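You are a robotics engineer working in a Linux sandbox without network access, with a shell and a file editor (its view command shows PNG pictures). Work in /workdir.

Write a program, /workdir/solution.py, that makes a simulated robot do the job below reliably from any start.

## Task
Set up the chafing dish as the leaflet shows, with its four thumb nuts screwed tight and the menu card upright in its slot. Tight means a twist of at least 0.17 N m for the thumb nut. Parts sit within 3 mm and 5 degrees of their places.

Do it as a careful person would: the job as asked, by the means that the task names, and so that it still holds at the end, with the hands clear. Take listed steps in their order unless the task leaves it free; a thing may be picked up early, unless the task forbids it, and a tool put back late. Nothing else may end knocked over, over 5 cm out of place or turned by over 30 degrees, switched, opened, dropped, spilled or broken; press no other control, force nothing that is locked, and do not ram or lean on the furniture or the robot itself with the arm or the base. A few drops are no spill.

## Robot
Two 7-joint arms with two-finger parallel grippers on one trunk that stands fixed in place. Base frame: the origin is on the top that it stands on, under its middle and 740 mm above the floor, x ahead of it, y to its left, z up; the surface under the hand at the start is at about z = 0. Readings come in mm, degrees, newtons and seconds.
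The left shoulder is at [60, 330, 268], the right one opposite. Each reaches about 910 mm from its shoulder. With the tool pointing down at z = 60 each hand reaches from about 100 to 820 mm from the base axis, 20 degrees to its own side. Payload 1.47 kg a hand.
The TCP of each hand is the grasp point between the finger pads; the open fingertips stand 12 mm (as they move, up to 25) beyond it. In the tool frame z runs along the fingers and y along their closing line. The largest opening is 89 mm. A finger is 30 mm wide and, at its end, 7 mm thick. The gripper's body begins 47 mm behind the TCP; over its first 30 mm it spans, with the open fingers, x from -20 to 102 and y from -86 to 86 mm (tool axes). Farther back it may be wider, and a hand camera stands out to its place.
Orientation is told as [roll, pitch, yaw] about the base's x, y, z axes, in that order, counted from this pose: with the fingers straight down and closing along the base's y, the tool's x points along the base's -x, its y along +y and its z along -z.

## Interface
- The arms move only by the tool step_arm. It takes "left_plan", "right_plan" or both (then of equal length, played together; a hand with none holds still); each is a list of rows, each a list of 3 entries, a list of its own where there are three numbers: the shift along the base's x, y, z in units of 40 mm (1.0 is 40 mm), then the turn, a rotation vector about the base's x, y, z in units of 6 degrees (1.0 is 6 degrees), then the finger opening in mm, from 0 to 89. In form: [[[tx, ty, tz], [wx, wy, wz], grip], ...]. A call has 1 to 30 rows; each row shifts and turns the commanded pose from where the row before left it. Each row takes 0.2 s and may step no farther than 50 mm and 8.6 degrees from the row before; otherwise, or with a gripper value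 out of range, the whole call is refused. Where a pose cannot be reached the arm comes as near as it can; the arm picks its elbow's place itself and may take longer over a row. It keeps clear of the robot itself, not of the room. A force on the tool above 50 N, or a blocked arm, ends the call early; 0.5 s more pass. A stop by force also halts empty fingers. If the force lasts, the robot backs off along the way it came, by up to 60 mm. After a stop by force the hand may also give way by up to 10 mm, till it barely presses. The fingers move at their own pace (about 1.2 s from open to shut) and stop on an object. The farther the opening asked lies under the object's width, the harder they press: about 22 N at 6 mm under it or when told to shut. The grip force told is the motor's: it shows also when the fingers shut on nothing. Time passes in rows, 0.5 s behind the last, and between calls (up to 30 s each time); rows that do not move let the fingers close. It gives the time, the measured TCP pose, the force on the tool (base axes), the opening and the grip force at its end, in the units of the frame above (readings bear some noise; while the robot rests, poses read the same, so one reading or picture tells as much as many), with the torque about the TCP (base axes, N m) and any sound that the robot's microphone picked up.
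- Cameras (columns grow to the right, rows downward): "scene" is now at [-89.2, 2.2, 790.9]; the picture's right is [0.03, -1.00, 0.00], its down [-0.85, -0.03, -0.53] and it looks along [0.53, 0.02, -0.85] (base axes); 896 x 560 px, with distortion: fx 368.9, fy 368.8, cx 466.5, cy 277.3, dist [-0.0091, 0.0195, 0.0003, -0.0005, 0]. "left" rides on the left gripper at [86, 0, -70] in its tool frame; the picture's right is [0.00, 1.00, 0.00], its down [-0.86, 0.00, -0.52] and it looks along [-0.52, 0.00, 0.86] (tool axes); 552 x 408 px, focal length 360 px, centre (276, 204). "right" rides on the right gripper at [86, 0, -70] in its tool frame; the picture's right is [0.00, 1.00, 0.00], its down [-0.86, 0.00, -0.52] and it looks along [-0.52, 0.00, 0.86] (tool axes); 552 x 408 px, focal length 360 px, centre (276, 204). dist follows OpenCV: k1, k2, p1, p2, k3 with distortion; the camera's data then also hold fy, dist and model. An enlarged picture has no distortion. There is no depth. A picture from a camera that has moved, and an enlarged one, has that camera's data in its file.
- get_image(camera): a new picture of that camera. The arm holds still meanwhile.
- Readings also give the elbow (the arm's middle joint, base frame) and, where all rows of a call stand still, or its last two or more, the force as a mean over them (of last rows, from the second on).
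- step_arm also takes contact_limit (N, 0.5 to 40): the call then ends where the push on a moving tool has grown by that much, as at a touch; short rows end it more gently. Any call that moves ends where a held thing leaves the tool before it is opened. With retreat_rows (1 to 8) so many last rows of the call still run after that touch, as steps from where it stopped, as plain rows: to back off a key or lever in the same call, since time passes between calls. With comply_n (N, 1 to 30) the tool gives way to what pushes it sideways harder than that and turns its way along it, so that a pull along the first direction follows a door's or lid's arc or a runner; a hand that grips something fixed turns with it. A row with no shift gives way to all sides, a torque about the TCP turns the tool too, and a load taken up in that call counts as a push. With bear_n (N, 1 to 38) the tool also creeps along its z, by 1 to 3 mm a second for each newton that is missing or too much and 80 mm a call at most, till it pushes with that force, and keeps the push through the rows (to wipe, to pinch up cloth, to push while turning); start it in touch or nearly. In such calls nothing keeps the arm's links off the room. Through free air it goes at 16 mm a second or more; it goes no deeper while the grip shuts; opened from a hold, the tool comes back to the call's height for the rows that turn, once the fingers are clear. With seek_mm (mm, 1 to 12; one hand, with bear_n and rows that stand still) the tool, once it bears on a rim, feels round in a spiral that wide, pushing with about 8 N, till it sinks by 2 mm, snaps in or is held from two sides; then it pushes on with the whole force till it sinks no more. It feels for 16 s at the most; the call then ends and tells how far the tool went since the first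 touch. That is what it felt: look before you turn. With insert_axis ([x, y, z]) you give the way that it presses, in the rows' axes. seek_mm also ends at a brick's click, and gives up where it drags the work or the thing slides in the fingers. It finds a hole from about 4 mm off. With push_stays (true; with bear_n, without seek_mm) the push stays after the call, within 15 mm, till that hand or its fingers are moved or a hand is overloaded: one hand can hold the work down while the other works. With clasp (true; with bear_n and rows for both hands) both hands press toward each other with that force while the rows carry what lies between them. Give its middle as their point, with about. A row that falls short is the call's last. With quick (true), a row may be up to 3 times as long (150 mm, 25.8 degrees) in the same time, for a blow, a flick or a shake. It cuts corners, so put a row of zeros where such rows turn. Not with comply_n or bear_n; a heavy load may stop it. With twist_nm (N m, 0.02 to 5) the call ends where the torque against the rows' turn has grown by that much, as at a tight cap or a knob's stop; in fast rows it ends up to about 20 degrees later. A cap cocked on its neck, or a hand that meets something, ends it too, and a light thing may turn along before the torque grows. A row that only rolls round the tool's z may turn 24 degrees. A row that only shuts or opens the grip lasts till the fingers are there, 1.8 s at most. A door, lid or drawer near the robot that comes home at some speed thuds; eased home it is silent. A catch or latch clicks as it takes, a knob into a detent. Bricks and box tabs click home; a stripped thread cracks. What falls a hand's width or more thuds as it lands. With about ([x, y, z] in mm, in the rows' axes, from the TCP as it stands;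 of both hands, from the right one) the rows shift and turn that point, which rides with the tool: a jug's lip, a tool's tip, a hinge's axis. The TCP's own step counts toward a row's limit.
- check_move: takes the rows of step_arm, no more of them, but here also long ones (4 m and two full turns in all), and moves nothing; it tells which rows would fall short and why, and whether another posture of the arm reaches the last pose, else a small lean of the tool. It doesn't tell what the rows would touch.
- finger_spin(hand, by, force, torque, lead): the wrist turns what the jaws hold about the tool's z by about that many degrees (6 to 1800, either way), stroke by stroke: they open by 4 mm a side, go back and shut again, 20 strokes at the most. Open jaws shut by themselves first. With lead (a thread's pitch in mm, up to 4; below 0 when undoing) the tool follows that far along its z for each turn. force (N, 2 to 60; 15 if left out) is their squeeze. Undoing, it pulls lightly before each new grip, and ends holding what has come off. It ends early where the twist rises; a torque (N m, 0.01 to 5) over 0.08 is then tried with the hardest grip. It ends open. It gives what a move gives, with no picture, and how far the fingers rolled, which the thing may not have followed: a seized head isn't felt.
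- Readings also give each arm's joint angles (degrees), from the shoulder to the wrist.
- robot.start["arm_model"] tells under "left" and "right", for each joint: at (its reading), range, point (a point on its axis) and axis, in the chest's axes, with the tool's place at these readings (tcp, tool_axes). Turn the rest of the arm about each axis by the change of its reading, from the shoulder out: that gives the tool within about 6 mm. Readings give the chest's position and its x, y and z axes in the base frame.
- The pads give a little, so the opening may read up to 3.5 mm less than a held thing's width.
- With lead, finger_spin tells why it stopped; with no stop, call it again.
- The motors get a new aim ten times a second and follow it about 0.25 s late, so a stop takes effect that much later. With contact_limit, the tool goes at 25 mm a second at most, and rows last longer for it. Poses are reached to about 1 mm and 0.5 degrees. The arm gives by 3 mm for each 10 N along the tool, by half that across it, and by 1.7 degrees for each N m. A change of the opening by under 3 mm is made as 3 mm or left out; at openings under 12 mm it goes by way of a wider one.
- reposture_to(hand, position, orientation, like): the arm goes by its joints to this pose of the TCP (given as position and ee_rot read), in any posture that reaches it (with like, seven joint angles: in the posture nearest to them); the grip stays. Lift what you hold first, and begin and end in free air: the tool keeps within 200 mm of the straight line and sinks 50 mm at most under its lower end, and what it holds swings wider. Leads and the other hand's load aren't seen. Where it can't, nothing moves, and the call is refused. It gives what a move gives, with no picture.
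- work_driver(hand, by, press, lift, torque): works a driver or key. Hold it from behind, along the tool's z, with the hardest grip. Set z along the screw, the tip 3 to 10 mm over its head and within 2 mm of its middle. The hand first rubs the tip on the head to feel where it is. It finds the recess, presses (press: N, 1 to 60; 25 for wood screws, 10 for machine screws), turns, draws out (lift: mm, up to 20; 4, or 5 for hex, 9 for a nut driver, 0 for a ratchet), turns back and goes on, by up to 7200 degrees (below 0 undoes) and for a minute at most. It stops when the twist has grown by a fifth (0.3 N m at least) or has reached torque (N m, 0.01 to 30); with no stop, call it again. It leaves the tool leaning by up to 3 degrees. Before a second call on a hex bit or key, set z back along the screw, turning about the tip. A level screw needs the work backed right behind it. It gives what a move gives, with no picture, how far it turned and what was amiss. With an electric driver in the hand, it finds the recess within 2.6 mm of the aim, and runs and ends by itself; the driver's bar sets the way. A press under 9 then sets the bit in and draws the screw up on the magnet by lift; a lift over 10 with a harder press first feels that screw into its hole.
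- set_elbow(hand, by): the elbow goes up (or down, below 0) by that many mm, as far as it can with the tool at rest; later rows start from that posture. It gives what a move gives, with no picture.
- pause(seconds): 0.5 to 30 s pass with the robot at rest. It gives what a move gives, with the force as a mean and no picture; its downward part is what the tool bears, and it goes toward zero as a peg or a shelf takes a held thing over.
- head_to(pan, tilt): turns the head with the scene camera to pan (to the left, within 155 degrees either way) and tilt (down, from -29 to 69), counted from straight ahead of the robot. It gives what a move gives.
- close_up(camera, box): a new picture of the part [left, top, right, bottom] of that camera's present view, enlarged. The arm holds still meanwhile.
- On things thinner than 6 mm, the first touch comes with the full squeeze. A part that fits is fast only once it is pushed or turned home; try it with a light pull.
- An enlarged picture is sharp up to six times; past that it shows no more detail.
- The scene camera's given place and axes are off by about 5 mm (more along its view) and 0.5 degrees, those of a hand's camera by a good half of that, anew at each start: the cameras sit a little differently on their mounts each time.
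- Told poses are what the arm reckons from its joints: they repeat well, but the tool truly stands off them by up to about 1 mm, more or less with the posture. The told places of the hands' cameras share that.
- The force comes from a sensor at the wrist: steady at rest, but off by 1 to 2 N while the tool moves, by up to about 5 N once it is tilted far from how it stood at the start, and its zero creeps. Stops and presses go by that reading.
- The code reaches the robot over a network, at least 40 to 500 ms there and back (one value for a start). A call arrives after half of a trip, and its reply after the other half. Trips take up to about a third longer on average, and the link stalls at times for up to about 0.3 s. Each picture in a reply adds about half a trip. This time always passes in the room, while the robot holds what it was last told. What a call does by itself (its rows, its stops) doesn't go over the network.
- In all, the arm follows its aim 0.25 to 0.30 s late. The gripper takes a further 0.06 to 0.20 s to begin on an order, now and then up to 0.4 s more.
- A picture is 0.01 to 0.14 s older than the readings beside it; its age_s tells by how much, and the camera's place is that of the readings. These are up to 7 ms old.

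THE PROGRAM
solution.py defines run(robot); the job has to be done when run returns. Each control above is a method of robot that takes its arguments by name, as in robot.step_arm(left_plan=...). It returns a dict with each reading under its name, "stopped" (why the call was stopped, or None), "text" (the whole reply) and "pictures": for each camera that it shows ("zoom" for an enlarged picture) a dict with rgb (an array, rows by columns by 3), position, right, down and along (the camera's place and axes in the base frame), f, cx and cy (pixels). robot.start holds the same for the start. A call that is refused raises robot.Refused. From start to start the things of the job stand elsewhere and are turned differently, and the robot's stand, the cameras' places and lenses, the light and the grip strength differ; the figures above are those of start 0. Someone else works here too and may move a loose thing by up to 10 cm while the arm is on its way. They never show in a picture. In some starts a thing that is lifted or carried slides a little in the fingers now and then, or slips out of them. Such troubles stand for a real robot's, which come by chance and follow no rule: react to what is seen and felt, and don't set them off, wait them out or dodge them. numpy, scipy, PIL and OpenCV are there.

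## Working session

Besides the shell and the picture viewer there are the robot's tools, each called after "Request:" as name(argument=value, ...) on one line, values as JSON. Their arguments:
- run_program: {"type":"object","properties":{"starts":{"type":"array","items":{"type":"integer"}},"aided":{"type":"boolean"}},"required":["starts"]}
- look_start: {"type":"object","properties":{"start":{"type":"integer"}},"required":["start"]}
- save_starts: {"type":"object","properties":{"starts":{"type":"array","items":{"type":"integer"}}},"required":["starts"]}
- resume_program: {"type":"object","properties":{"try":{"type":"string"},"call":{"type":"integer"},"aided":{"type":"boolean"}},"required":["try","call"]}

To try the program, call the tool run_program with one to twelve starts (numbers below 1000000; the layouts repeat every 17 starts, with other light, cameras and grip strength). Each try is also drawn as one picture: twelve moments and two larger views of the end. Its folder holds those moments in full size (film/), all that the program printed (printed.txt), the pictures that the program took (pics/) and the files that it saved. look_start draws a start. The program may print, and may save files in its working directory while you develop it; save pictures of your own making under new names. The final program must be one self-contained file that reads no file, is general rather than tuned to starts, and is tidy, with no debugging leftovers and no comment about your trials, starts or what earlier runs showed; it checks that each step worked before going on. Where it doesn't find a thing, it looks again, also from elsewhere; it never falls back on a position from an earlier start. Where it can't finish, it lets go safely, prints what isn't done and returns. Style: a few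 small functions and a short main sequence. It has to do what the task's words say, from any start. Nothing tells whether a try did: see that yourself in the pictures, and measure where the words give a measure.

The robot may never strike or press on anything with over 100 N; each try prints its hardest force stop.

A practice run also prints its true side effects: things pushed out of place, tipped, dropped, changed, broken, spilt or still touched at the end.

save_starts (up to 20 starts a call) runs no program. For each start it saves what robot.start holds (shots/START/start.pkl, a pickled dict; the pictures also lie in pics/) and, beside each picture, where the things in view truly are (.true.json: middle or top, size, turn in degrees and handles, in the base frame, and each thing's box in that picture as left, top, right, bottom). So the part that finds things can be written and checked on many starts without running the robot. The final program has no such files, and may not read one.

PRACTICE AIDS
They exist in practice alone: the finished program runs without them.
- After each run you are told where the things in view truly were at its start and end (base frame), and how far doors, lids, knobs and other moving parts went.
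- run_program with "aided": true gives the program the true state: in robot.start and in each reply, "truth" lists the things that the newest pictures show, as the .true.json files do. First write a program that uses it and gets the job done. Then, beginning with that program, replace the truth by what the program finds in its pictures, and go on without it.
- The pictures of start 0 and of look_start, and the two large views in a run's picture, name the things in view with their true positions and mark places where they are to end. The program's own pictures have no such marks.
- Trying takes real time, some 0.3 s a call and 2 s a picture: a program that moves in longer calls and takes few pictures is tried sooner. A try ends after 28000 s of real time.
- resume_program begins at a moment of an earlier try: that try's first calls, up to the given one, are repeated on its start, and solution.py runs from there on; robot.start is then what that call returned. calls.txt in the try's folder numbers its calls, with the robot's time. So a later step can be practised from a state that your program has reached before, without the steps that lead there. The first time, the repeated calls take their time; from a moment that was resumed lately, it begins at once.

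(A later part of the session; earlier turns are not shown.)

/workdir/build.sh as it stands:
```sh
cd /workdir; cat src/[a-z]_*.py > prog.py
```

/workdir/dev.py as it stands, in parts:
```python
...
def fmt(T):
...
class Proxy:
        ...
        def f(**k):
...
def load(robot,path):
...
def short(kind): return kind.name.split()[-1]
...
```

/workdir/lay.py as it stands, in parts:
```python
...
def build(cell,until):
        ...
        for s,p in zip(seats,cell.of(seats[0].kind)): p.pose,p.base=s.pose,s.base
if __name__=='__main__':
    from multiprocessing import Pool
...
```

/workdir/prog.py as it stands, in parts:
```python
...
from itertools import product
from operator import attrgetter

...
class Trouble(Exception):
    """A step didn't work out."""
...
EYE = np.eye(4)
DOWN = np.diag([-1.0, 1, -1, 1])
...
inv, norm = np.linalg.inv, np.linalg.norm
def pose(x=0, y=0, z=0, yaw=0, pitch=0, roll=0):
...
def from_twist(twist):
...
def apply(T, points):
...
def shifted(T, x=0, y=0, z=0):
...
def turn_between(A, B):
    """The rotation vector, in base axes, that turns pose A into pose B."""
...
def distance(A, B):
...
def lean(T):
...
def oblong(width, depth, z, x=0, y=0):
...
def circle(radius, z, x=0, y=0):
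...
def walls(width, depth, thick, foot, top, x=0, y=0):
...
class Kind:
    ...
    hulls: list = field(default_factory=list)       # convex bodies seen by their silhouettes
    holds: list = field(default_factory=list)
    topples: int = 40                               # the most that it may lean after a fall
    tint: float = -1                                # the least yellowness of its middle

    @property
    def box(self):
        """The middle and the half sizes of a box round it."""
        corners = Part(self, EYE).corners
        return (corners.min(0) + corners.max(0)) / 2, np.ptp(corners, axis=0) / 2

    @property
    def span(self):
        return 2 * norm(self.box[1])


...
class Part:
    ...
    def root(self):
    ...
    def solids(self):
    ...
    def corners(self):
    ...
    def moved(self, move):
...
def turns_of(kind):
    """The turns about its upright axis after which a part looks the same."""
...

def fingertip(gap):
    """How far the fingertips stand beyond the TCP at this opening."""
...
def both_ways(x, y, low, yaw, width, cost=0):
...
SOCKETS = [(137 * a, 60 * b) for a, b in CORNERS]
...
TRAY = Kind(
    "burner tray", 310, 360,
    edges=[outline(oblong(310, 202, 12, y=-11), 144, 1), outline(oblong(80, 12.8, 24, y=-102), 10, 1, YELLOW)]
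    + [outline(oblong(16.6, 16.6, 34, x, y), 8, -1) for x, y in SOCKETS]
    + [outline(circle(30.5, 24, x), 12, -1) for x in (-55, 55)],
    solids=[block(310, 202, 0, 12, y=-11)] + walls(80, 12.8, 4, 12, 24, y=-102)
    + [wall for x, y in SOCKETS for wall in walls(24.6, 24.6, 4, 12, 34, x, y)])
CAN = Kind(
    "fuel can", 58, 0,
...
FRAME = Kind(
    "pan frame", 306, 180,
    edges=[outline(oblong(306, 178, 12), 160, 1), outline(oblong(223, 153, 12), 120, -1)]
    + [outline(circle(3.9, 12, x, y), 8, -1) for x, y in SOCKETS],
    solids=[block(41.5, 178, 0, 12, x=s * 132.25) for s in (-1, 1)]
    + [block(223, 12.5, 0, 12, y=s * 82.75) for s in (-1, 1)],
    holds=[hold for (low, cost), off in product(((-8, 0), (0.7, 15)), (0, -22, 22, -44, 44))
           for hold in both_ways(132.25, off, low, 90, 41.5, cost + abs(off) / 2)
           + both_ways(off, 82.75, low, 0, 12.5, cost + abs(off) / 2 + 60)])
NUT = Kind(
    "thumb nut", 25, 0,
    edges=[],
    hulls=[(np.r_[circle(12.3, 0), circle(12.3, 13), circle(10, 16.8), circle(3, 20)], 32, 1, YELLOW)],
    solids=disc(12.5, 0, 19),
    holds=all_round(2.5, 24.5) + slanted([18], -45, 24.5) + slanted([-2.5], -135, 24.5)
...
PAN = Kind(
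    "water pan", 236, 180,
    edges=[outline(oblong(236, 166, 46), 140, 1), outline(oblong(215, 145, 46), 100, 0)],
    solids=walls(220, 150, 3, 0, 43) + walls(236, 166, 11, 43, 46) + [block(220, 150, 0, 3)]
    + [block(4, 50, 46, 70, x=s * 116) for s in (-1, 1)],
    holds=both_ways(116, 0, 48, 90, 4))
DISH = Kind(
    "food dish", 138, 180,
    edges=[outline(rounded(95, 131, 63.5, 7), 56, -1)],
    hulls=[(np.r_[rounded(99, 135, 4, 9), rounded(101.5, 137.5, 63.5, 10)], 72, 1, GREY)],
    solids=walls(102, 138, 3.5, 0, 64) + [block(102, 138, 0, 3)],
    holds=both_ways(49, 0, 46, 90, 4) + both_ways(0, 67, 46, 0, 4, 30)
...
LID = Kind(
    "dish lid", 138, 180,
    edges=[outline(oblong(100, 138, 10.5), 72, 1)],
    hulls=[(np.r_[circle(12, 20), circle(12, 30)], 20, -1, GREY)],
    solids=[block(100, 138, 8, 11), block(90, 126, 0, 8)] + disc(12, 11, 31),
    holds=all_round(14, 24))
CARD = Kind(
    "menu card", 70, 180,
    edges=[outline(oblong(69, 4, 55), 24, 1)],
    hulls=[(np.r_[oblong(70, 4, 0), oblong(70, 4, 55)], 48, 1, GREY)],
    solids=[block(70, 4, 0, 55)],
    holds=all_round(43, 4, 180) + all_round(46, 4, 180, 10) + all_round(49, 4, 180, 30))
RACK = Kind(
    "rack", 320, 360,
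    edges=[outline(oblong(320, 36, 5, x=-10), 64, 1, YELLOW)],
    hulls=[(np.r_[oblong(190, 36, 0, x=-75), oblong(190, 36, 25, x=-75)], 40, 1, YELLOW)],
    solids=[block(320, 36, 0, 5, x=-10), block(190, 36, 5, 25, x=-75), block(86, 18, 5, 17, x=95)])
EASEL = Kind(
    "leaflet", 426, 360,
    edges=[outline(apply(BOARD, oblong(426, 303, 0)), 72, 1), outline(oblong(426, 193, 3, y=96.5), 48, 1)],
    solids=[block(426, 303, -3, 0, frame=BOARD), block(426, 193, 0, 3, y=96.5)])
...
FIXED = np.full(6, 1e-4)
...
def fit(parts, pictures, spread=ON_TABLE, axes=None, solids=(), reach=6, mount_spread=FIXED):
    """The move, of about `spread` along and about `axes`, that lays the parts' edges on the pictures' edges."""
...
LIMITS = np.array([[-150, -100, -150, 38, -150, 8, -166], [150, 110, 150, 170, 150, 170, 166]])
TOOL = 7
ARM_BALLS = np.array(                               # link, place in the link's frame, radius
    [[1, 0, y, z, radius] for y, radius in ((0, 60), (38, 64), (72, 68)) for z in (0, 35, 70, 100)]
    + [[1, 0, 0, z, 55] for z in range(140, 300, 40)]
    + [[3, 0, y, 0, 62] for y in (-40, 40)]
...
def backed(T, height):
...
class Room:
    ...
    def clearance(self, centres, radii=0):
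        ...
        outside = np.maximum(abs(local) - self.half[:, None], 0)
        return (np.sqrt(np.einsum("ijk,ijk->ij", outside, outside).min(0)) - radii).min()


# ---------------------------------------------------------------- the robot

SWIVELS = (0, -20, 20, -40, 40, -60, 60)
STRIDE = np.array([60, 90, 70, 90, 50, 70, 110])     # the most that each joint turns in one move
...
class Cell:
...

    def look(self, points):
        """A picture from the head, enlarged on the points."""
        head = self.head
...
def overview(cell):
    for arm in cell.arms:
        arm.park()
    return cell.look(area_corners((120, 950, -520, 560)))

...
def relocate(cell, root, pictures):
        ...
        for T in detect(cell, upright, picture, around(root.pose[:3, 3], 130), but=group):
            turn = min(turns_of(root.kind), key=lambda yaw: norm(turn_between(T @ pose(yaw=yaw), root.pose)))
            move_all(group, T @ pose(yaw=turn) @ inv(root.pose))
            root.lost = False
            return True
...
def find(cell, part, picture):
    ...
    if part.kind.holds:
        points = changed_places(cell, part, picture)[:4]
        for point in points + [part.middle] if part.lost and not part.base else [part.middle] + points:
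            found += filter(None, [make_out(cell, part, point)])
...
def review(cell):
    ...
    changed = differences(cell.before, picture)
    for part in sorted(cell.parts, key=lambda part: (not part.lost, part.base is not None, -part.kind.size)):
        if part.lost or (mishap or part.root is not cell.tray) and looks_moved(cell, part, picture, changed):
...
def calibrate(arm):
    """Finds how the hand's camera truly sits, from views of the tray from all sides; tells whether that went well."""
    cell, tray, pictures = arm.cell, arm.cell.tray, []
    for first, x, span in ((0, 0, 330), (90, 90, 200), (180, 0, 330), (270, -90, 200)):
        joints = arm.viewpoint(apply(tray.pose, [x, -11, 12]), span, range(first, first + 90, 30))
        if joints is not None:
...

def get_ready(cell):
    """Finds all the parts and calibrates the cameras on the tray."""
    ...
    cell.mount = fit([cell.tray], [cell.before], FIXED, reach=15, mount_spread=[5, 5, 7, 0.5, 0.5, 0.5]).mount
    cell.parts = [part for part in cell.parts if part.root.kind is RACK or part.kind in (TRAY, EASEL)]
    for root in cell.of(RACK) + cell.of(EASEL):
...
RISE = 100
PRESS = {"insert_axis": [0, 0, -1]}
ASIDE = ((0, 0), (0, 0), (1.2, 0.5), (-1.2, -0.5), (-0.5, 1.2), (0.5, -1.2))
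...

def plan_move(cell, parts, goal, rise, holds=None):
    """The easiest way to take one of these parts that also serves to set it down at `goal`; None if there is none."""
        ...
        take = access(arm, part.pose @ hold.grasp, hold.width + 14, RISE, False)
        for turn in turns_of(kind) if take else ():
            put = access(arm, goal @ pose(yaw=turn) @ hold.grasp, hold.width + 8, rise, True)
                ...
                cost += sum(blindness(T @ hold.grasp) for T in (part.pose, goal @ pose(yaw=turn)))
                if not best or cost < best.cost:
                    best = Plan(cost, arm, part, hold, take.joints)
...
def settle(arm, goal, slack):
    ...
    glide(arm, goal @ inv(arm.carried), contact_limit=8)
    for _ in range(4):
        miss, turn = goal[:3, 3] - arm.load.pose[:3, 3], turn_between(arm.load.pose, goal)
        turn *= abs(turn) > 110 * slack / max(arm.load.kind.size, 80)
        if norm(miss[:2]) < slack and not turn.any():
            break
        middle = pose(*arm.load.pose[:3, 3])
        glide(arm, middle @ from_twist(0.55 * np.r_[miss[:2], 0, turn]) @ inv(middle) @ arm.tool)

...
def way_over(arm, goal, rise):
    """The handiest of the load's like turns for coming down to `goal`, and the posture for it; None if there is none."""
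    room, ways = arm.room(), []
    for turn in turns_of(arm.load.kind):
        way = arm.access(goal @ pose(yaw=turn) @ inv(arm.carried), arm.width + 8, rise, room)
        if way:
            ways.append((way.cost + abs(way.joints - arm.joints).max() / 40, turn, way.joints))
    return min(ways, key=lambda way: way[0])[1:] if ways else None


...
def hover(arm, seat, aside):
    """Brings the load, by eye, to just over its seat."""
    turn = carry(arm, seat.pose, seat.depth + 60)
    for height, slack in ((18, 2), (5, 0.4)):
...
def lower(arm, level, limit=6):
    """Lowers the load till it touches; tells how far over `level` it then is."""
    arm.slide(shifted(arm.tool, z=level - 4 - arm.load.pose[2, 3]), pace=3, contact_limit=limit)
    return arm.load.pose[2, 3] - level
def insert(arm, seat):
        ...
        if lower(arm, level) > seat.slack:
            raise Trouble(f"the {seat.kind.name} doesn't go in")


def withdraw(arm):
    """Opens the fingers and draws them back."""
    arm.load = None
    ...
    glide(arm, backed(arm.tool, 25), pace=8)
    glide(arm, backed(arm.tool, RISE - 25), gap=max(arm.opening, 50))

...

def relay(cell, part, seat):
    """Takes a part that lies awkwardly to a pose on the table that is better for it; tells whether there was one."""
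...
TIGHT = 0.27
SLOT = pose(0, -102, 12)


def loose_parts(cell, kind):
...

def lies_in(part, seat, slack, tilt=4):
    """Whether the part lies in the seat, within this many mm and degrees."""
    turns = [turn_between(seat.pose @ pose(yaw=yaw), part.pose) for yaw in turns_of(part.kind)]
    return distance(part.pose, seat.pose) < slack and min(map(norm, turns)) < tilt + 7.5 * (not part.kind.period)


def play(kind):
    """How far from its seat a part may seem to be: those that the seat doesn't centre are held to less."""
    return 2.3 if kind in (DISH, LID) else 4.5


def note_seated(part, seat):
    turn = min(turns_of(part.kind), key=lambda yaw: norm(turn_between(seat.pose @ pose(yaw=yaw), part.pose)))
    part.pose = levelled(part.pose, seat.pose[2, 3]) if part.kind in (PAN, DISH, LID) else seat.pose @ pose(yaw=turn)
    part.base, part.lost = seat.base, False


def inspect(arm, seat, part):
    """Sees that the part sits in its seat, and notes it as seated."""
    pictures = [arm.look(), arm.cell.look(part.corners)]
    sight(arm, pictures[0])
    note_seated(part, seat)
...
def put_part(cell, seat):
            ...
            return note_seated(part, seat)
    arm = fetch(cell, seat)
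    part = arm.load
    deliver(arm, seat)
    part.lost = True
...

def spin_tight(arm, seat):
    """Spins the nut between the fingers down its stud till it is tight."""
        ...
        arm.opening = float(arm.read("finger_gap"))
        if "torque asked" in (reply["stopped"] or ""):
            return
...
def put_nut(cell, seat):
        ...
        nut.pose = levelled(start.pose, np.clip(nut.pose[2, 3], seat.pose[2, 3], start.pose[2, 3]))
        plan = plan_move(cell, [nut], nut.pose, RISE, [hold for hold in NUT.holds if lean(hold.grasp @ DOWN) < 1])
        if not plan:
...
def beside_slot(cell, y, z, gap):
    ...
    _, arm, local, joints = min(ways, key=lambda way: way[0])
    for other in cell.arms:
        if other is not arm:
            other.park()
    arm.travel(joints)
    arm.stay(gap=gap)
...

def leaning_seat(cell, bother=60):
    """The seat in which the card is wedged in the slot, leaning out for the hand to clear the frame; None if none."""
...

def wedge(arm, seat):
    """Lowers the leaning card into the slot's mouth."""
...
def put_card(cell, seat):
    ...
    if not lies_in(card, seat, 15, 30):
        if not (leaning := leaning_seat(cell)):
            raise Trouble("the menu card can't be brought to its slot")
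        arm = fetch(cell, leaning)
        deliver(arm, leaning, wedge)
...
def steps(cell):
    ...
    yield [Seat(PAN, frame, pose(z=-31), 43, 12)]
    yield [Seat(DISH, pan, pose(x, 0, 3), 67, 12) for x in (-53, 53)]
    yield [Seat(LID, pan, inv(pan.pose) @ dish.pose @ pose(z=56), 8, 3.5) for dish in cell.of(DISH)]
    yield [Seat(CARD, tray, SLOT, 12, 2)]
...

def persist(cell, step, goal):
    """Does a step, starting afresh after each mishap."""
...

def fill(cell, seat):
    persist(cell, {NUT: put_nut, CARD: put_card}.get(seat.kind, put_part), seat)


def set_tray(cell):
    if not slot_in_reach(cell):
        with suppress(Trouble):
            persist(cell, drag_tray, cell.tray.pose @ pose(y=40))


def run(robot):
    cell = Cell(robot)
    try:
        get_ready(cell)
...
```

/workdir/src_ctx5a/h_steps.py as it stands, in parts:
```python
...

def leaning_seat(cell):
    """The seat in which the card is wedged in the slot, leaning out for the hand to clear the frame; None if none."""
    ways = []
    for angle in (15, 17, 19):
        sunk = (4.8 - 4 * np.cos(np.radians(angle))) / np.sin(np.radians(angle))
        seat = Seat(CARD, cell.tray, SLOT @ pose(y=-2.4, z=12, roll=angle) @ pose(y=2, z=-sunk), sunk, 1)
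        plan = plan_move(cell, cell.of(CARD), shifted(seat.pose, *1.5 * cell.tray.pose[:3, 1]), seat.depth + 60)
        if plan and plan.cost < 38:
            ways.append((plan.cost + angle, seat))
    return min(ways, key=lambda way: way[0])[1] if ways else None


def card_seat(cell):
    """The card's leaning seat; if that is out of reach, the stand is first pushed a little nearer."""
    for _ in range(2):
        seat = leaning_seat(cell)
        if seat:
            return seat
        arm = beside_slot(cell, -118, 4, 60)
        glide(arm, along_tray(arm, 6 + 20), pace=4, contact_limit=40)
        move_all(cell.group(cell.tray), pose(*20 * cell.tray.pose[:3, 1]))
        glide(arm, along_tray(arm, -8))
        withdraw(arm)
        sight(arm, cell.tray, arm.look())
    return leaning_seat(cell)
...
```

```bash
cd /workdir && cat sub.py && cat > fake.py <<'E'
"""offline: a kinematic stand-in for the robot, with vision stubbed out"""
import dev,lay,sys,time
import prog as P
from prog import *
class Fake:
    Refused=KeyError
    def __init__(s,cell,verbose=False): s.cell=cell; s.v=verbose; s.worst={}; s.n=0; s.path=[]; s.notes=[]
    def put(s,arm,q,gap=None):
        T=link_frames(arm.side,q)[TOOL]
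        r={f'{arm.name}_position':T[:3,3],f'{arm.name}_ee_rot':Rotation.from_matrix((T@DOWN)[:3,:3]).as_euler('xyz',degrees=True),f'{arm.name}_joint angles':q,'stopped':None,'time':0}
        if gap is not None: r[f'{arm.name}_finger_gap']=gap
        s.path.append(T[:3,3]); return r
    def watch(s,arm,q,what):
        c=arm.room().clearance(*placed_balls(arm.side,q,ARM_BALLS))
        if c<s.worst.get('arm',(99,))[0]: s.worst['arm']=(round(c),what)
    def reposture_to(s,hand,position,orientation,like):
        arm=s.cell.arms[hand=='right']; s.n+=1
        for q in np.linspace(arm.joints,like,8): s.watch(arm,q,'travel')
        if s.v: print('   rep',hand,np.round(like),np.round(position),np.round(orientation),arm.load and f'lean{lean(link_frames(arm.side,like)[7]@arm.carried):.0f}')
        return s.put(arm,np.array(like))
    def finger_spin(s,hand,**k): return {'stopped':'torque asked'}
    def step_arm(s,left_plan=None,right_plan=None,about=None,**k):
        arm=s.cell.arms[right_plan is not None]; rows=left_plan or right_plan; q=arm.joints.copy(); T=arm.tool; s.n+=1; stop=None
        for t,w,g in rows:
            T=shifted(from_twist(np.r_[0,0,0,6*np.array(w)])@shifted(T,*-T[:3,3]),*(T[:3,3]+40*np.array(t)))
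            for _ in range(20):
                F=link_frames(arm.side,q); miss=np.r_[T[:3,3]-F[7,:3,3],200*np.radians(turn_between(F[7],T))]
                if abs(miss).max()<.02: break
                ax=np.array([F[i,:3,1] if i%2 else arm.side*F[i,:3,2] for i in range(7)])
                J=np.vstack([np.cross(ax,F[7,:3,3]-F[:7,:3,3]).T,200*ax.T]); d=np.degrees(J.T@np.linalg.solve(J@J.T+np.eye(6),miss))
                q=np.clip(q+d*min(1,5/abs(d).max()),*LIMITS)
            if abs(miss).max()>2 and not stop: stop=1; s.notes.append(f'short{abs(miss).max():.0f}@{sys._getframe(4).f_code.co_name}/{sys._getframe(5).f_code.co_name}')
            s.watch(arm,q,'slide')
        if s.v: print('   step',arm.name,np.round(q),np.round(T[:3,3]),g)
        return s.put(arm,q,g if g else s.width)
def stub(cell,verbose=False):
    R=cell.robot=Fake(cell,verbose)
    class Pic: fingers=[]
    P.Arm.look=P.Cell.look=lambda *a:Pic()
    P.refit=lambda *a,**k:True; P.sight=P.check_load=lambda *a,**k:None
    P.review=lambda cell:[setattr(p,'lost',False) for p in cell.parts]; P.complete=lambda *a:None
    if not hasattr(P,'_approach'): P._approach=P.approach
    def approach(plan): R.width=plan.hold.width; P._approach(plan)
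    def lower(arm,level,limit=6): arm.slide(shifted(arm.tool,z=max(level,0)-arm.load.pose[2,3]),pace=10); return 0
    P.approach=approach; P.lower=lower
    return R
def whole(i,verbose=None,plans=False):
    cell=lay.load(i); out=[]
    for n in range(4-len(cell.of(NUT))): cell.parts.append(Part(NUT,cell.of(NUT)[n].pose@pose(0,45)))
    R=stub(cell); P.print=lambda *a:R.notes.append(str(a[0])[14:]); dev.log=lambda *a:R.notes.append(' '.join(map(str,a[1:5]))) if a[0]=='== PLAN' and plans else None
    P.carry=dev._carry; dev.RNG[0]=np.random.default_rng(0)
    def stage(name,f):
        R.worst={}; R.path=[]; R.n=0; R.notes=[]; R.v=name==verbose; t=time.process_time()
        try: f(); P.clear_hands(cell)
        except Trouble as e: R.notes.append(f'FAILED {e}')
        w=R.worst.get('arm',(99,''))
        if w[0]<15 or R.notes or name=='frame': out.append(f"   {name} {w} calls{R.n} {time.process_time()-t:.0f}s {sorted(set(R.notes))[-4:]}")
        return not any('FAILED' in n for n in R.notes)
    stage('tray',lambda:P.set_tray(cell)); n=0
    while (seat:=next(P.open_seats(cell),None)) and n<17 and stage(dev.short(seat.kind),lambda:P.fill(cell,seat)): n+=1
    return '\n'.join([f'{i}: {n}']+out)
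if __name__=='__main__':
    from multiprocessing import Pool
    a=sys.argv[1:]
    if a and not a[-1].isdigit(): print(whole(int(a[0]),a[1],True))
    else:
        for l in Pool(2,maxtasksperchild=1).imap(whole,map(int,a or [0,1,3,4,5,6,7,8,9,10,11,12,13,16])): print(l,flush=True)
E
export OMP_NUM_THREADS=1; time python fake.py 6 5
```

```text
def sub(f,a,b):
    f=f if '.' in f else __import__('glob').glob(f'/workdir/src/{f}_*.py')[0]
    s=open(f).read(); assert s.count(a)==1,(f,a,s.count(a)); open(f,'w').write(s.replace(a,b))
def between(f,a,b,new):
    """replace from the start of a up to the start of b"""
    f=f if '.' in f else __import__('glob').glob(f'/workdir/src/{f}_*.py')[0]
    s=open(f).read(); assert s.count(a)==1,(f,a,s.count(a)); i=s.index(a); j=s.index(b,i+1) if b else len(s); open(f,'w').write(s[:i]+new+s[j:])
6: 11
   frame (8, 'slide') calls25 2s []
   pan (99, '') calls0 2s ["FAILED it still doesn't work", 'no water pan can be brought to its place']
5: 17
   frame (7, 'travel') calls18 1s []
   card (30, 'slide') calls26 1s ['short50@glide/withdraw']
real	0m18.:00s
user	0m29.681s
sys	0m0.287s
```

```bash
cd /workdir && export OMP_NUM_THREADS=1 && python - <<'E'
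from sub import *
between('b','    holds=[hold for (low, cost), off in product(((-8, 0)','NUT = Kind(','''    holds=[hold for (low, cost), off in product(((-8, 0), (0.7, 15)), (0, -12, 12))
           for hold in both_ways(132.25, off, low, 90, 41.5, cost + 2 * abs(off))
           + both_ways(off, 82.75, low, 0, 12.5, cost + 2 * abs(off) + 50)])
''')
sub('b','''def fingertip(gap):''','''def nearest_like(kind, T, near):
    """Of the poses in which a part looks as it does at T, the one that is turned least from `near`."""
    return min((T @ pose(yaw=yaw) for yaw in turns_of(kind)), key=lambda like: norm(turn_between(like, near)))


def fingertip(gap):''')
sub('f','''            turn = min(turns_of(root.kind), key=lambda yaw: norm(turn_between(T @ pose(yaw=yaw), root.pose)))
            move_all(group, T @ pose(yaw=turn) @ inv(root.pose))
''','''            move_all(group, nearest_like(root.kind, T, root.pose) @ inv(root.pose))
''')
sub('f','''        points = changed_places(cell, part, picture)[:4]
''','''        flat = detect(cell, [Part(part.kind, EYE)], picture, WORK_AREA, but=[part]) if part.kind.size > 100 else []
        points = [Part(part.kind, T).middle for T in flat[:1]] + changed_places(cell, part, picture)[:4]
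''')
sub('f','key=lambda part: (not part.lost, part.base is not None, -part.kind.size)):','key=lambda part: (part.kind is not EASEL, not part.lost, bool(part.base), -part.kind.size)):')
sub('f','''def get_ready(cell):''','''def calibrate_head(cell):
    """Finds how the head's camera truly sits, from the tray as the hands have seen it; tells whether that went well."""
    picture, tray = overview(cell), cell.tray
    for T in detect(cell, [Part(TRAY, EYE)], picture, around(tray.middle, 80), but=cell.parts)[:1]:
        seen, true = apply(inv(picture.pose), [T[:3, 3], tray.pose[:3, 3]])
        picture.pose = picture.pose @ from_twist(np.r_[0, 0, 0, np.degrees(np.cross(seen, true) / (seen @ true))])
        found = fit([tray], [picture], FIXED, reach=6, mount_spread=[5, 5, 7, 0.5, 0.5, 0.5])
        if found.quality > 0.6:
            cell.mount, cell.before = found.mount, picture
    return cell.mount is not EYE


def get_ready(cell):''')
between('f','''    for arm in cell.arms:
        for _ in range(3):
            done = calibrate(arm)''','''    cell.parts = [part for part in cell.parts if part.root.kind is RACK''','''    for _ in range(4):
        if all(arm.mount is not EYE or calibrate(arm) for arm in cell.arms) and calibrate_head(cell):
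            break
        find(cell, cell.tray, overview(cell))
    else:
        raise Trouble("the cameras can't be calibrated on the burner tray")
''')
sub('f','''    cell, tray, pictures = arm.cell, arm.cell.tray, []
''','''    cell, tray, pictures = arm.cell, arm.cell.tray, []
    cell.park(but=arm)
''')
sub('f','''    for arm in cell.arms:
        arm.park()
    return cell.look(area_corners((120''','''    cell.park()
    return cell.look(area_corners((120''')
sub('e','''    def look(self, points):
        """A picture from the head''','''    def park(self, but=None):
        for arm in self.arms:
            if arm is not but:
                arm.park()

    def look(self, points):
        """A picture from the head''')
sub('h','''    for other in cell.arms:
        if other is not arm:
            other.park()
''','''    cell.park(but=arm)
''')
# handling
sub('g','''    @property
    def pose(self):
        return self.base.pose @ self.local
''','''    @property
    def pose(self):
        return self.base.pose @ self.local

    @property
    def rise(self):
        return self.depth + 60
''')
import re,glob
for f in glob.glob('src/[gh]_*.py'):
    s=open(f).read().replace('seat.depth + 60','seat.rise'); open(f,'w').write(s)
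sub('g','''def plan_move(cell, parts, goal, rise, holds=None):''','''def swing(part, goal):
    """A cost for turning a large part on its way to `goal`."""
    return norm(turn_between(part.pose, goal)) * part.kind.size / 1000


def plan_move(cell, parts, goal, rise, holds=None, turning=True):''')
between('g','''        for turn in turns_of(kind) if take else ():''','''                if not best or cost < best.cost''','''        for end in [goal @ pose(yaw=yaw) for yaw in turns_of(kind) if take and (turning or not yaw)]:
            put = access(arm, end @ hold.grasp, hold.width + 9, rise, True)
            if put:
                cost = hold.cost + take.cost + put.cost + abs(take.joints - put.joints).max() / 40 + swing(part, end)
                cost += sum(blindness(T @ hold.grasp) for T in (part.pose, end))
''')
between('g','''    room, ways = arm.room(), []
    for turn in turns_of(arm.load.kind):''','''    return min(ways, key=lambda way: way[0])[1:] if ways else None''','''    room, ways = arm.room(), []
    for turn in turns_of(arm.load.kind):
        end = goal @ pose(yaw=turn)
        way = arm.access(end @ inv(arm.carried), arm.width + 5, rise, room)
        if way:
            ways.append((way.cost + abs(way.joints - arm.joints).max() / 40 + swing(arm.load, end), turn, way.joints))
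''')
sub('g','z=level - 4 - arm.load.pose[2, 3]','z=level - 6 - arm.load.pose[2, 3]')
sub('g','''            raise Trouble(f"the {seat.kind.name} doesn't go in")
''','''            raise Trouble(f"the {seat.kind.name} doesn't go in")
    elif seat.kind in LOOSE_FITS and norm((arm.load.pose - seat.pose)[:2, 3]) > 0.6:
        settle(arm, shifted(nearest_like(seat.kind, seat.pose, arm.load.pose), z=3), 0.4)
        lower(arm, level)
''')
sub('g','''PRESS = {''','''LOOSE_FITS = (PAN, DISH, LID)                       # their seats don't centre them
PRESS = {''')
sub('g','''def relay(cell, part, seat):''','''def bother(cell, part, seat):
    """The cost of the easiest way to bring the part to its seat."""
    plan = plan_move(cell, [part], seat.pose, seat.rise)
    return plan.cost if plan else 999


def drag(plan, goal):
    """Slides a part along the table to `goal`."""
    arm, part = plan.arm, plan.part
    approach(plan)
    arm.stay(gap=0)
    part.lost, grasp = True, inv(part.pose) @ arm.tool
    arm.slide(goal @ grasp, pace=4, contact_limit=25)
    part.pose = levelled(arm.tool @ inv(grasp))
    withdraw(arm)
    part.lost = not refit(arm.cell, [part], [arm.look()], reach=12)


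def ease(cell, part, holds, shifts, cost):
    """Slides a part by that one of the shifts which lessens cost() most; tells whether any was worth it."""
    start, others, ways = part.pose, cell.solids(but=[part]), []
    worth = cost() - 12
    for x, y in shifts if worth > 25 else ():
        if all(gap_between(part.moved(pose(k * x, k * y)).solids, others) > 4 for k in (0.5, 1)):
            part.pose = shifted(start, x, y)
            goal, price, part.pose = part.pose, cost(), start
            if price < worth and (plan := plan_move(cell, [part], goal, RISE, holds, turning=False)):
                ways.append((price, plan, goal))
    if ways:
        drag(*min(ways, key=lambda way: way[0])[1:])
    return bool(ways)


def relay(cell, part, seat):''')
sub('d','''        return (np.sqrt(np.einsum("ijk,ijk->ij", outside, outside).min(0)) - radii).min()
''','''        return (np.sqrt(np.einsum("ijk,ijk->ij", outside, outside).min(0)) - radii).min()


def gap_between(these, those):
    return min(Room(those).clearance(points_in(these)), Room(these).clearance(points_in(those)))
''')
# steps
between('h','def lies_in(','def inspect(','''def lies_in(part, seat, slack, tilt=4):
    """Whether the part lies in the seat, within this many mm and degrees."""
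    goal = nearest_like(part.kind, seat.pose, part.pose)
    miss = (goal - part.pose)[:3, 3]
    return (norm(miss[:2]) < slack and abs(miss[2]) < max(slack, 3)
            and norm(turn_between(goal, part.pose)) < tilt + 7.5 * (not part.kind.period))


def play(kind):
    """How far from its seat a part may seem to be: those that the seat doesn't centre are held to less."""
    return 2.3 if kind in (DISH, LID) else 4.5


def note_seated(part, seat):
    """Notes the part as seated; one that fits loosely is taken to be halfway to where it was seen."""
    goal = nearest_like(part.kind, seat.pose, part.pose)
    part.pose = levelled((goal + part.pose) / 2, goal[2, 3]) if part.kind in LOOSE_FITS else goal
    part.base, part.lost = seat.base, False


''')
sub('h','''def spin_tight(''','''def put_frame(cell, seat):
    """Draws the frame nearer if the arm would have to stretch over things for it, then puts it on the legs."""
    frame = cell.of(FRAME)[0]
    holds = [hold for off in (0, -30, 30, -60, 60) for hold in both_ways(132.25, off, 3, 90, 41.5, abs(off) / 6)]
    shifts = [far * pose(yaw=yaw)[:2, 0] for far in (30, 50, 70) for yaw in range(120, 241, 20)]
    if frame.pose[2, 3] < 1 and ease(cell, frame, holds, shifts, lambda: bother(cell, frame, seat)):
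        review(cell)
    put_part(cell, seat)


def spin_tight(''')
between('h','def leaning_seat(','def wedge(','''def leaning_seat(cell):
    """The cost and the seat of wedging the card in its slot, leaning out for the hand to clear the frame."""
    ways = []
    for angle in (15, 17, 19):
        sunk = (4.8 - 4 * np.cos(np.radians(angle))) / np.sin(np.radians(angle))
        local = SLOT @ pose(y=-2.4, z=12, roll=angle) @ pose(y=2, z=-sunk)
        seat = Seat(CARD, cell.tray, shifted(local, y=0.7), sunk, 1)
        ways.append((bother(cell, cell.of(CARD)[0], seat) + angle, seat))
    return min(ways, key=lambda way: way[0])


def set_tray(cell):
    """Draws the empty tray nearer by its rings if its slot would be hard to reach with the frame on."""
    def cost():
        cell.parts.append(Part(FRAME, cell.tray.pose @ pose(z=112)))
        price = leaning_seat(cell)[0]
        cell.parts.pop()
        return price

    if distance(cell.tray.pose, cell.home) < 10:
        ease(cell, cell.tray, both_ways(0, 0, 14, 90, 56), [38 * cell.tray.pose[:2, 1]], cost)


''')
sub('h','''        if not (leaning := leaning_seat(cell)):
            raise Trouble("the menu card can't be brought to its slot")
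''','''        leaning = leaning_seat(cell)[1]
''')
sub('h','plan_move(cell, [nut], nut.pose, RISE, [hold for hold in NUT.holds if lean(hold.grasp @ DOWN) < 1])','plan_move(cell, [nut], nut.pose, RISE, [hold for hold in NUT.holds if lean(hold.grasp @ DOWN) < 1], False)')
sub('h','''    if distance(cell.tray.pose, cell.home) < 10:
        ease(cell, cell.tray, both_ways(0, 0, 14, 90, 56), [38 * cell.tray.pose[:2, 1]], cost)
''','''    ease(cell, cell.tray, both_ways(0, 0, 14, 90, 56), [38 * cell.tray.pose[:2, 1]], cost)
''')
between('i','def persist(','def run(','''def fill(cell, seat):
    """Fills a seat, starting afresh after each mishap."""
    for _ in range(7):
        try:
            clear_hands(cell)
            review(cell)
            return {FRAME: put_frame, NUT: put_nut, CARD: put_card}.get(seat.kind, put_part)(cell, seat)
        except Trouble as trouble:
            print(f"Trying again: {trouble}")
    raise Trouble(f"the {seat.kind.name} doesn't get into its place")


''')
sub('i','''        set_tray(cell)
''','''        with suppress(Trouble):
            set_tray(cell)
''')
sub('i','Seat(DISH, pan, pose(x, 0, 3), 67, 12)','Seat(DISH, pan, pose(x, 0, 4), 66, 11)')
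sub('i','pose(z=56), 8, 3.5)','pose(z=56.5), 8, 3.5)')
E
sh build.sh && time python fake.py
```

```text
0: 17
   frame (8, 'slide') calls31 11s []
   pan (-4, 'slide') calls16 1s []
1: 17
   frame (22, 'travel') calls18 0s []
   card (24, 'travel') calls26 1s ['short46@glide/withdraw']
3: 17
   frame (-2, 'slide') calls37 11s []
4: 17
   frame (8, 'slide') calls32 18s []
5: 16
   frame (7, 'travel') calls18 1s []
   card (-62, 'slide') calls31 2s ['short33@glide/withdraw', 'short3@glide/withdraw', 'short79@glide/withdraw', 'the left arm has no free path']
6: 11
   frame (7, 'slide') calls32 7s []
   pan (99, '') calls0 2s ["FAILED the water pan doesn't get into its place", 'no water pan can be brought to its place']
7: 10
   frame (5, 'slide') calls33 22s []
   nut (14, 'slide') calls15 3s []
   nut (99, '') calls0 4s ["FAILED the thumb nut doesn't get into its place", 'no thumb nut can be brought to its place']
8: 17
   frame (7, 'slide') calls24 2s []
   pan (11, 'slide') calls16 1s []
9: 17
   frame (15, 'slide') calls30 8s []
10: 17
   frame (6, 'slide') calls33 16s []
11: 17
   leg (14, 'slide') calls15 1s []
   frame (10, 'slide') calls30 15s []
12: 17
   frame (10, 'slide') calls29 18s []
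13: 17
   frame (26, 'travel') calls19 0s []
   card (32, 'travel') calls26 1s ['short17@glide/withdraw']
16: 17
   frame (19, 'slide') calls30 12s []
real	3m29.449s
user	6m47.131s
sys	0m1.786s
```

```bash
cd /workdir && export OMP_NUM_THREADS=1 && grep -c "def ease\|def calibrate_head" prog.py && cat > pn.py <<'E'
import lay,dev
from prog import *
def free(arm,T,room):
    best=(-99,0)
    for sw in range(-100,101,20):
        q=solve_joints(arm.side,T,sw)
        if q is not None:
            c=room.clearance(*placed_balls(arm.side,q,ARM_BALLS))
            if c>best[0]+3: best=c,sw
    return best
for i in (0,3,4,6,7,8,9,10,11,12,16):
    cell=lay.load(i); seat=lay.build(cell,PAN)[0]; pan=cell.of(PAN)[0]; arm=cell.arms[1]; room=arm.room(but=[pan])
    out=[]
    for s in (-1,1):
        hs=[h for h in PAN.holds if h.grasp[0,3]*s>0]
        a=[(arm.access(pan.pose@h.grasp,18,RISE,room),h) for h in hs]; b=[(arm.access(nearest_like(PAN,seat.pose,pan.pose)@h.grasp,13,103,room),h) for h in hs]
        f=lambda l:sorted({(round(lean(h.grasp@DOWN)),round(w.cost)) for w,h in l if w})[:3]
        out.append(f'{s} take{f(a)} put{f(b)}')
    print(i,dev.fmt(pan.pose),*out,sep='\n     ')
E
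python pn.py; python fake.py 5 card | tail -42 | cut -c1-150
```

```text
2
0
     (684.0 -392.0 0.0|0.0 0.0 133.0)
     -1 take[(24, 82), (36, 77), (48, 84)] put[(0, 1), (0, 5), (12, 0)]
     1 take[] put[(0, 0), (12, 0), (12, 12)]
3
     (692.0 -432.0 0.0|0.0 0.0 134.0)
     -1 take[] put[(0, 10), (0, 13), (12, 10)]
     1 take[(0, 21), (12, 20), (12, 23)] put[(0, 3), (12, 3), (12, 22)]
4
     (709.0 -426.0 0.0|0.0 0.0 141.0)
     -1 take[] put[(0, 5), (0, 8), (12, 4)]
     1 take[(0, 10), (12, 10), (12, 11)] put[(0, 0), (0, 17), (12, 0)]
6
     (695.0 -374.0 0.0|0.0 0.0 136.0)
     -1 take[] put[(0, 5), (0, 9), (12, 5)]
     1 take[(48, 12), (48, 14)] put[(0, 0), (12, 0), (12, 21)]
7
     (697.0 -437.0 0.0|0.0 0.0 133.0)
     -1 take[] put[(0, 7), (0, 11), (12, 5)]
     1 take[(0, 16), (12, 14), (12, 18)] put[(0, 0), (12, 0), (12, 21)]
8
     (727.0 -404.0 0.0|0.0 0.0 134.0)
     -1 take[] put[(0, 5), (0, 8), (12, 4)]
     1 take[(0, 10), (0, 11), (12, 9)] put[(0, 0), (0, 12), (12, 0)]
9
     (714.0 -397.0 0.0|0.0 0.0 138.0)
     -1 take[(36, 80), (48, 85)] put[(0, 0), (0, 6), (12, 0)]
     1 take[(0, 0), (0, 2), (12, 0)] put[(0, 0), (12, 0), (12, 23)]
10
     (723.0 -409.0 0.0|0.0 0.0 135.0)
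     -1 take[] put[(0, 5), (0, 9), (12, 5)]
     1 take[(0, 10), (0, 11), (12, 9)] put[(0, 0), (0, 17), (12, 0)]
11
     (716.0 -428.0 0.0|0.0 0.0 134.0)
     -1 take[] put[(0, 0), (0, 5), (12, 0)]
     1 take[(0, 4), (0, 6), (12, 4)] put[(0, 0), (12, 0), (12, 21)]
12
     (696.0 -395.0 0.0|0.0 0.0 130.0)
     -1 take[(24, 76), (36, 63), (48, 70)] put[(0, 0), (0, 3), (12, 0)]
     1 take[(36, 5), (48, 10), (48, 12)] put[(0, 0), (0, 7), (12, 0)]
16
     (710.0 -404.0 0.0|0.0 0.0 133.0)
     -1 take[(24, 23), (36, 14), (48, 13)] put[(0, 0), (0, 4), (12, 0)]
     1 take[(0, 0), (0, 3), (12, 0)] put[(0, 0), (0, 17), (12, 0)]
   step left [ 14.  52.  -0.  61.  16.  81. -78.] [653. 117.  97.] 0.0
   step left [ 14.  52.  -0.  62.  16.  80. -78.] [653. 117.  88.] 0.0
   step left [ 14.  52.  -0.  62.  16.  80. -78.] [653. 117.  88.] 13.0
   step left [ 14.  53.  -0.  56.  16.  85. -77.] [661. 117. 112.] 13.0
   step left [ 12.  64.   5.  38.  12. 105. -71.] [682. 117. 184.] 50.0
   step left [ 12.  64.   5.  38.  12. 105. -71.] [621. 127. 107.] 59.0
   step left [ 10.  71.  11.  38.   7. 115. -68.] [634. 127. 128.] 59.0
   step left [ 20. 110.  19.  38.  13. 170. -53.] [608. 137. 110.] 59.0
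   step left [ 20. 110.  19.  38.  13. 170. -53.] [309. 163.  19.] 68.0
   step left [ 16.  99.  19.  58.   9. 161. -56.] [294. 172.  37.] 68.0
   step left [ 10.  82.  19.  89.   7. 149. -59.] [250. 198.  92.] 68.0
   step left [ 10.  82.  19.  89.   7. 149. -59.] [250. 198.  92.] 77.0
   step left [  9.  77.  20.  96.   7. 146. -59.] [236. 206. 110.] 77.0
   step left [  5.  64.  21. 116.   7. 140. -61.] [192. 232. 165.] 77.0
   step left [  5.  64.  21. 116.   7. 140. -61.] [192. 232. 165.] 86.0
   step left [  4.  60.  22. 122.   7. 139. -61.] [177. 241. 184.] 86.0
   step left [  0.  47.  24. 137.   7. 136. -64.] [133. 267. 239.] 86.0
   step left [  0.  47.  24. 137.   7. 136. -64.] [133. 267. 239.] 89.0
   step left [ -1.  42.  26. 142.   7. 136. -65.] [119. 275. 257.] 89.0
   step left [ -5.  26.  31. 156.   8. 138. -70.] [ 75. 301. 312.] 89.0
   step left [ -5.  26.  31. 156.   8. 138. -70.] [ 75. 301. 312.] 89.0
   step left [ -7.  19.  34. 160.   8. 140. -73.] [ 60. 310. 330.] 89.0
   step left [ -5.  -9.  43. 170.   3. 153. -97.] [ 16. 335. 385.] 89.0
5: 16
   tray (99, '') calls0 1s ['menu card left 18 (0.0 0.0 70.6|0.0 0.0 180.0)', 'menu card left 25 (2.0 0.0 70.1|0.0 12.0 0.0)', 'menu card left 30 (2.0
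   can (44, 'slide') calls14 1s ['fuel can left 11 (-0.9 0.9 40.9|0.0 12.0 135.0)']
   can (39, 'slide') calls16 1s ['fuel can left 15 (-0.3 1.3 40.9|0.0 12.0 105.0)']
   leg (45, 'travel') calls15 0s ['leg left 17 (0.0 2.1 106.6|0.0 12.0 90.0)']
   leg (45, 'travel') calls15 1s ['leg left 20 (0.0 4.1 92.9|-0.0 24.0 90.0)']
   leg (45, 'travel') calls17 1s ['leg left 28 (0.0 4.1 92.9|-0.0 24.0 90.0)']
   leg (45, 'travel') calls16 0s ['leg left 27 (0.0 4.1 92.9|-0.0 24.0 90.0)']
   frame (7, 'travel') calls18 1s ['pan frame right 32 (-132.2 0.0 24.4|0.0 0.0 90.0)']
   nut (45, 'slide') calls14 1s ['thumb nut left 1 (0.0 0.0 27.4|0.0 0.0 90.0)']
   nut (38, 'slide') calls15 1s ['thumb nut left 3 (0.0 0.0 27.4|0.0 0.0 150.0)']
   nut (44, 'slide') calls23 1s ['thumb nut left 0 (0.0 0.0 27.4|0.0 0.0 0.0)', 'thumb nut left 11 (-0.5 2.0 30.0|0.0 12.0 105.0)']
   nut (38, 'slide') calls23 1s ['thumb nut left 0 (0.0 0.0 27.4|0.0 0.0 0.0)', 'thumb nut left 12 (0.0 2.1 30.0|0.0 12.0 90.0)']
   pan (40, 'travel') calls15 0s ['water pan right 7 (-116.0 0.0 72.6|0.0 0.0 90.0)']
   dish (45, 'travel') calls15 0s ['food dish left 13 (-49.0 0.0 70.6|0.0 0.0 90.0)']
   dish (45, 'travel') calls15 0s ['food dish left 22 (-49.0 43.0 70.6|0.0 0.0 90.0)']
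   lid (45, 'travel') calls15 1s ['dish lid left 13 (0.0 0.0 38.9|0.0 0.0 0.0)']
   lid (45, 'travel') calls16 1s ['dish lid left 14 (0.0 0.0 38.9|0.0 0.0 0.0)']
   card (-62, 'slide') calls31 2s ['short33@glide/withdraw', 'short3@glide/withdraw', 'short79@glide/withdraw', 'the left arm has no free path']
```

```bash
cd /workdir && export OMP_NUM_THREADS=1 && python - <<'E'
from sub import *
sub('b','''    holds: list = field(default_factory=list)
''','''    holds: list = field(default_factory=list)
    drags: list = field(default_factory=list)       # holds that only do for sliding it along the table
''')
sub('b','''    + [wall for x, y in SOCKETS for wall in walls(24.6, 24.6, 4, 12, 34, x, y)])
''','''    + [wall for x, y in SOCKETS for wall in walls(24.6, 24.6, 4, 12, 34, x, y)],
    drags=both_ways(0, 0, 14, 90, 56))
''')
sub('b','''cost + 2 * abs(off) + 50)])
''','''cost + 2 * abs(off) + 50)],
    drags=[hold for off in (0, -30, 30, -60, 60) for hold in both_ways(132.25, off, 3, 90, 41.5, abs(off) / 6)])
''')
sub('b','''    holds=both_ways(116, 0, 48, 90, 4))
''','''    holds=both_ways(116, 0, 48, 90, 4),
    drags=both_ways(116, 0, 48, 90, 4) + both_ways(0, 77.5, 34, 0, 11, 10))
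''')
between('g','def ease(','def relay(','''def on_table(cell, part):
    """Whether the part is within the ground between the robot and where things first stood."""
    ground = np.vstack([spot.corners for spot in cell.spots + [cell.tray]] + [oblong(200, 800, 0, 100)])
    ground = cv2.convexHull(ground[:, :2].astype("f"))
    return all(cv2.pointPolygonTest(ground, corner, True) > -25 for corner in part.corners[:, :2].tolist())


def ease(cell, part, shifts, cost):
    """Slides a part by that one of the shifts which lessens cost() most; tells whether any was worth it."""
    start, others, ways = part.pose, cell.solids(but=[part]), []
    worth = cost() - 12
    for x, y in shifts if worth > 25 else ():
        moved = [part.moved(pose(k * x, k * y)) for k in (0.5, 1)]
        if all(gap_between(one.solids, others) > 4 and on_table(cell, one) for one in moved):
            part.pose = goal = moved[-1].pose
            price, part.pose = cost() + np.hypot(x, y) / 20, start
            ways += [(price, goal)] * int(price < worth)
    plans = ((price, plan_move(cell, [part], goal, RISE, part.kind.drags, False), goal) for price, goal in ways)
    best = min(((price + plan.cost / 2, plan, goal) for price, plan, goal in plans if plan), key=itemgetter(0), default=None)
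    if best:
        drag(*best[1:])
    return best is not None


''')
sub('a','from operator import attrgetter','from operator import attrgetter, itemgetter')
between('h','def put_frame(','def spin_tight(','')
sub('h','''    arm = fetch(cell, seat)
    part = arm.load
''','''        if part.kind.drags and part.pose[2, 3] < 1 and ease(cell, part, SHIFTS, lambda: bother(cell, part, seat)):
            review(cell)
    arm = fetch(cell, seat)
    part = arm.load
''')
sub('h','''SLOT = pose(0, -102, 12)
''','''SLOT = pose(0, -102, 12)
SHIFTS = [point[:2] for far in (30, 50, 70) for point in circle(far, 0)[::3]]
''')
sub('h','ease(cell, cell.tray, both_ways(0, 0, 14, 90, 56), [38','ease(cell, cell.tray, [38')
sub('i','{FRAME: put_frame, NUT','{NUT')
sub('g','glide(arm, backed(arm.tool, RISE - 25), gap=max(arm.opening, 50))','glide(arm, shifted(arm.tool, z=RISE - 25), gap=max(arm.opening, 50))')
import re,glob
for f in glob.glob('src/*.py'):
    s=open(f).read()
    for a in ('way','pair'): s=s.replace(f'key=lambda {a}: {a}[0]','key=itemgetter(0)')
    open(f,'w').write(s)
sub('fake.py',"    for n in range(4-len(cell.of(NUT))): cell.parts.append(Part(NUT,cell.of(NUT)[n].pose@pose(0,45)))\n",
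"""    for x,y,_ in np.vstack([circle(r,0,*cell.of(NUT)[0].pose[:2,3]) for r in (50,70,90,120)]):
        if len(cell.of(NUT))<4 and Room(cell.solids()).clearance(np.array([[x,y,10.]]))>38: cell.parts.append(Part(NUT,pose(x,y)))
""")
E
sh build.sh && time python fake.py
```

```text
0: 17
   frame (8, 'slide') calls31 10s []
1: 17
   frame (22, 'travel') calls18 0s []
3: 17
   frame (-2, 'slide') calls37 12s []
4: 17
   frame (8, 'slide') calls32 14s []
5: 17
   frame (7, 'travel') calls18 1s []
6: 17
   frame (6, 'slide') calls32 6s []
7: 17
   frame (5, 'slide') calls33 19s []
8: 17
   frame (7, 'slide') calls24 2s []
   pan (27, 'slide') calls28 10s ['the right arm has no free path']
9: 17
   frame (17, 'slide') calls30 7s []
10: 17
   frame (3, 'slide') calls33 14s []
11: 17
   leg (14, 'slide') calls15 1s []
   frame (10, 'slide') calls31 13s []
12: 17
   frame (9, 'slide') calls29 13s []
13: 17
   frame (26, 'travel') calls19 0s []
16: 17
   frame (19, 'slide') calls30 7s []
real	3m42.873s
user	7m14.654s
sys	0m2.301s
```

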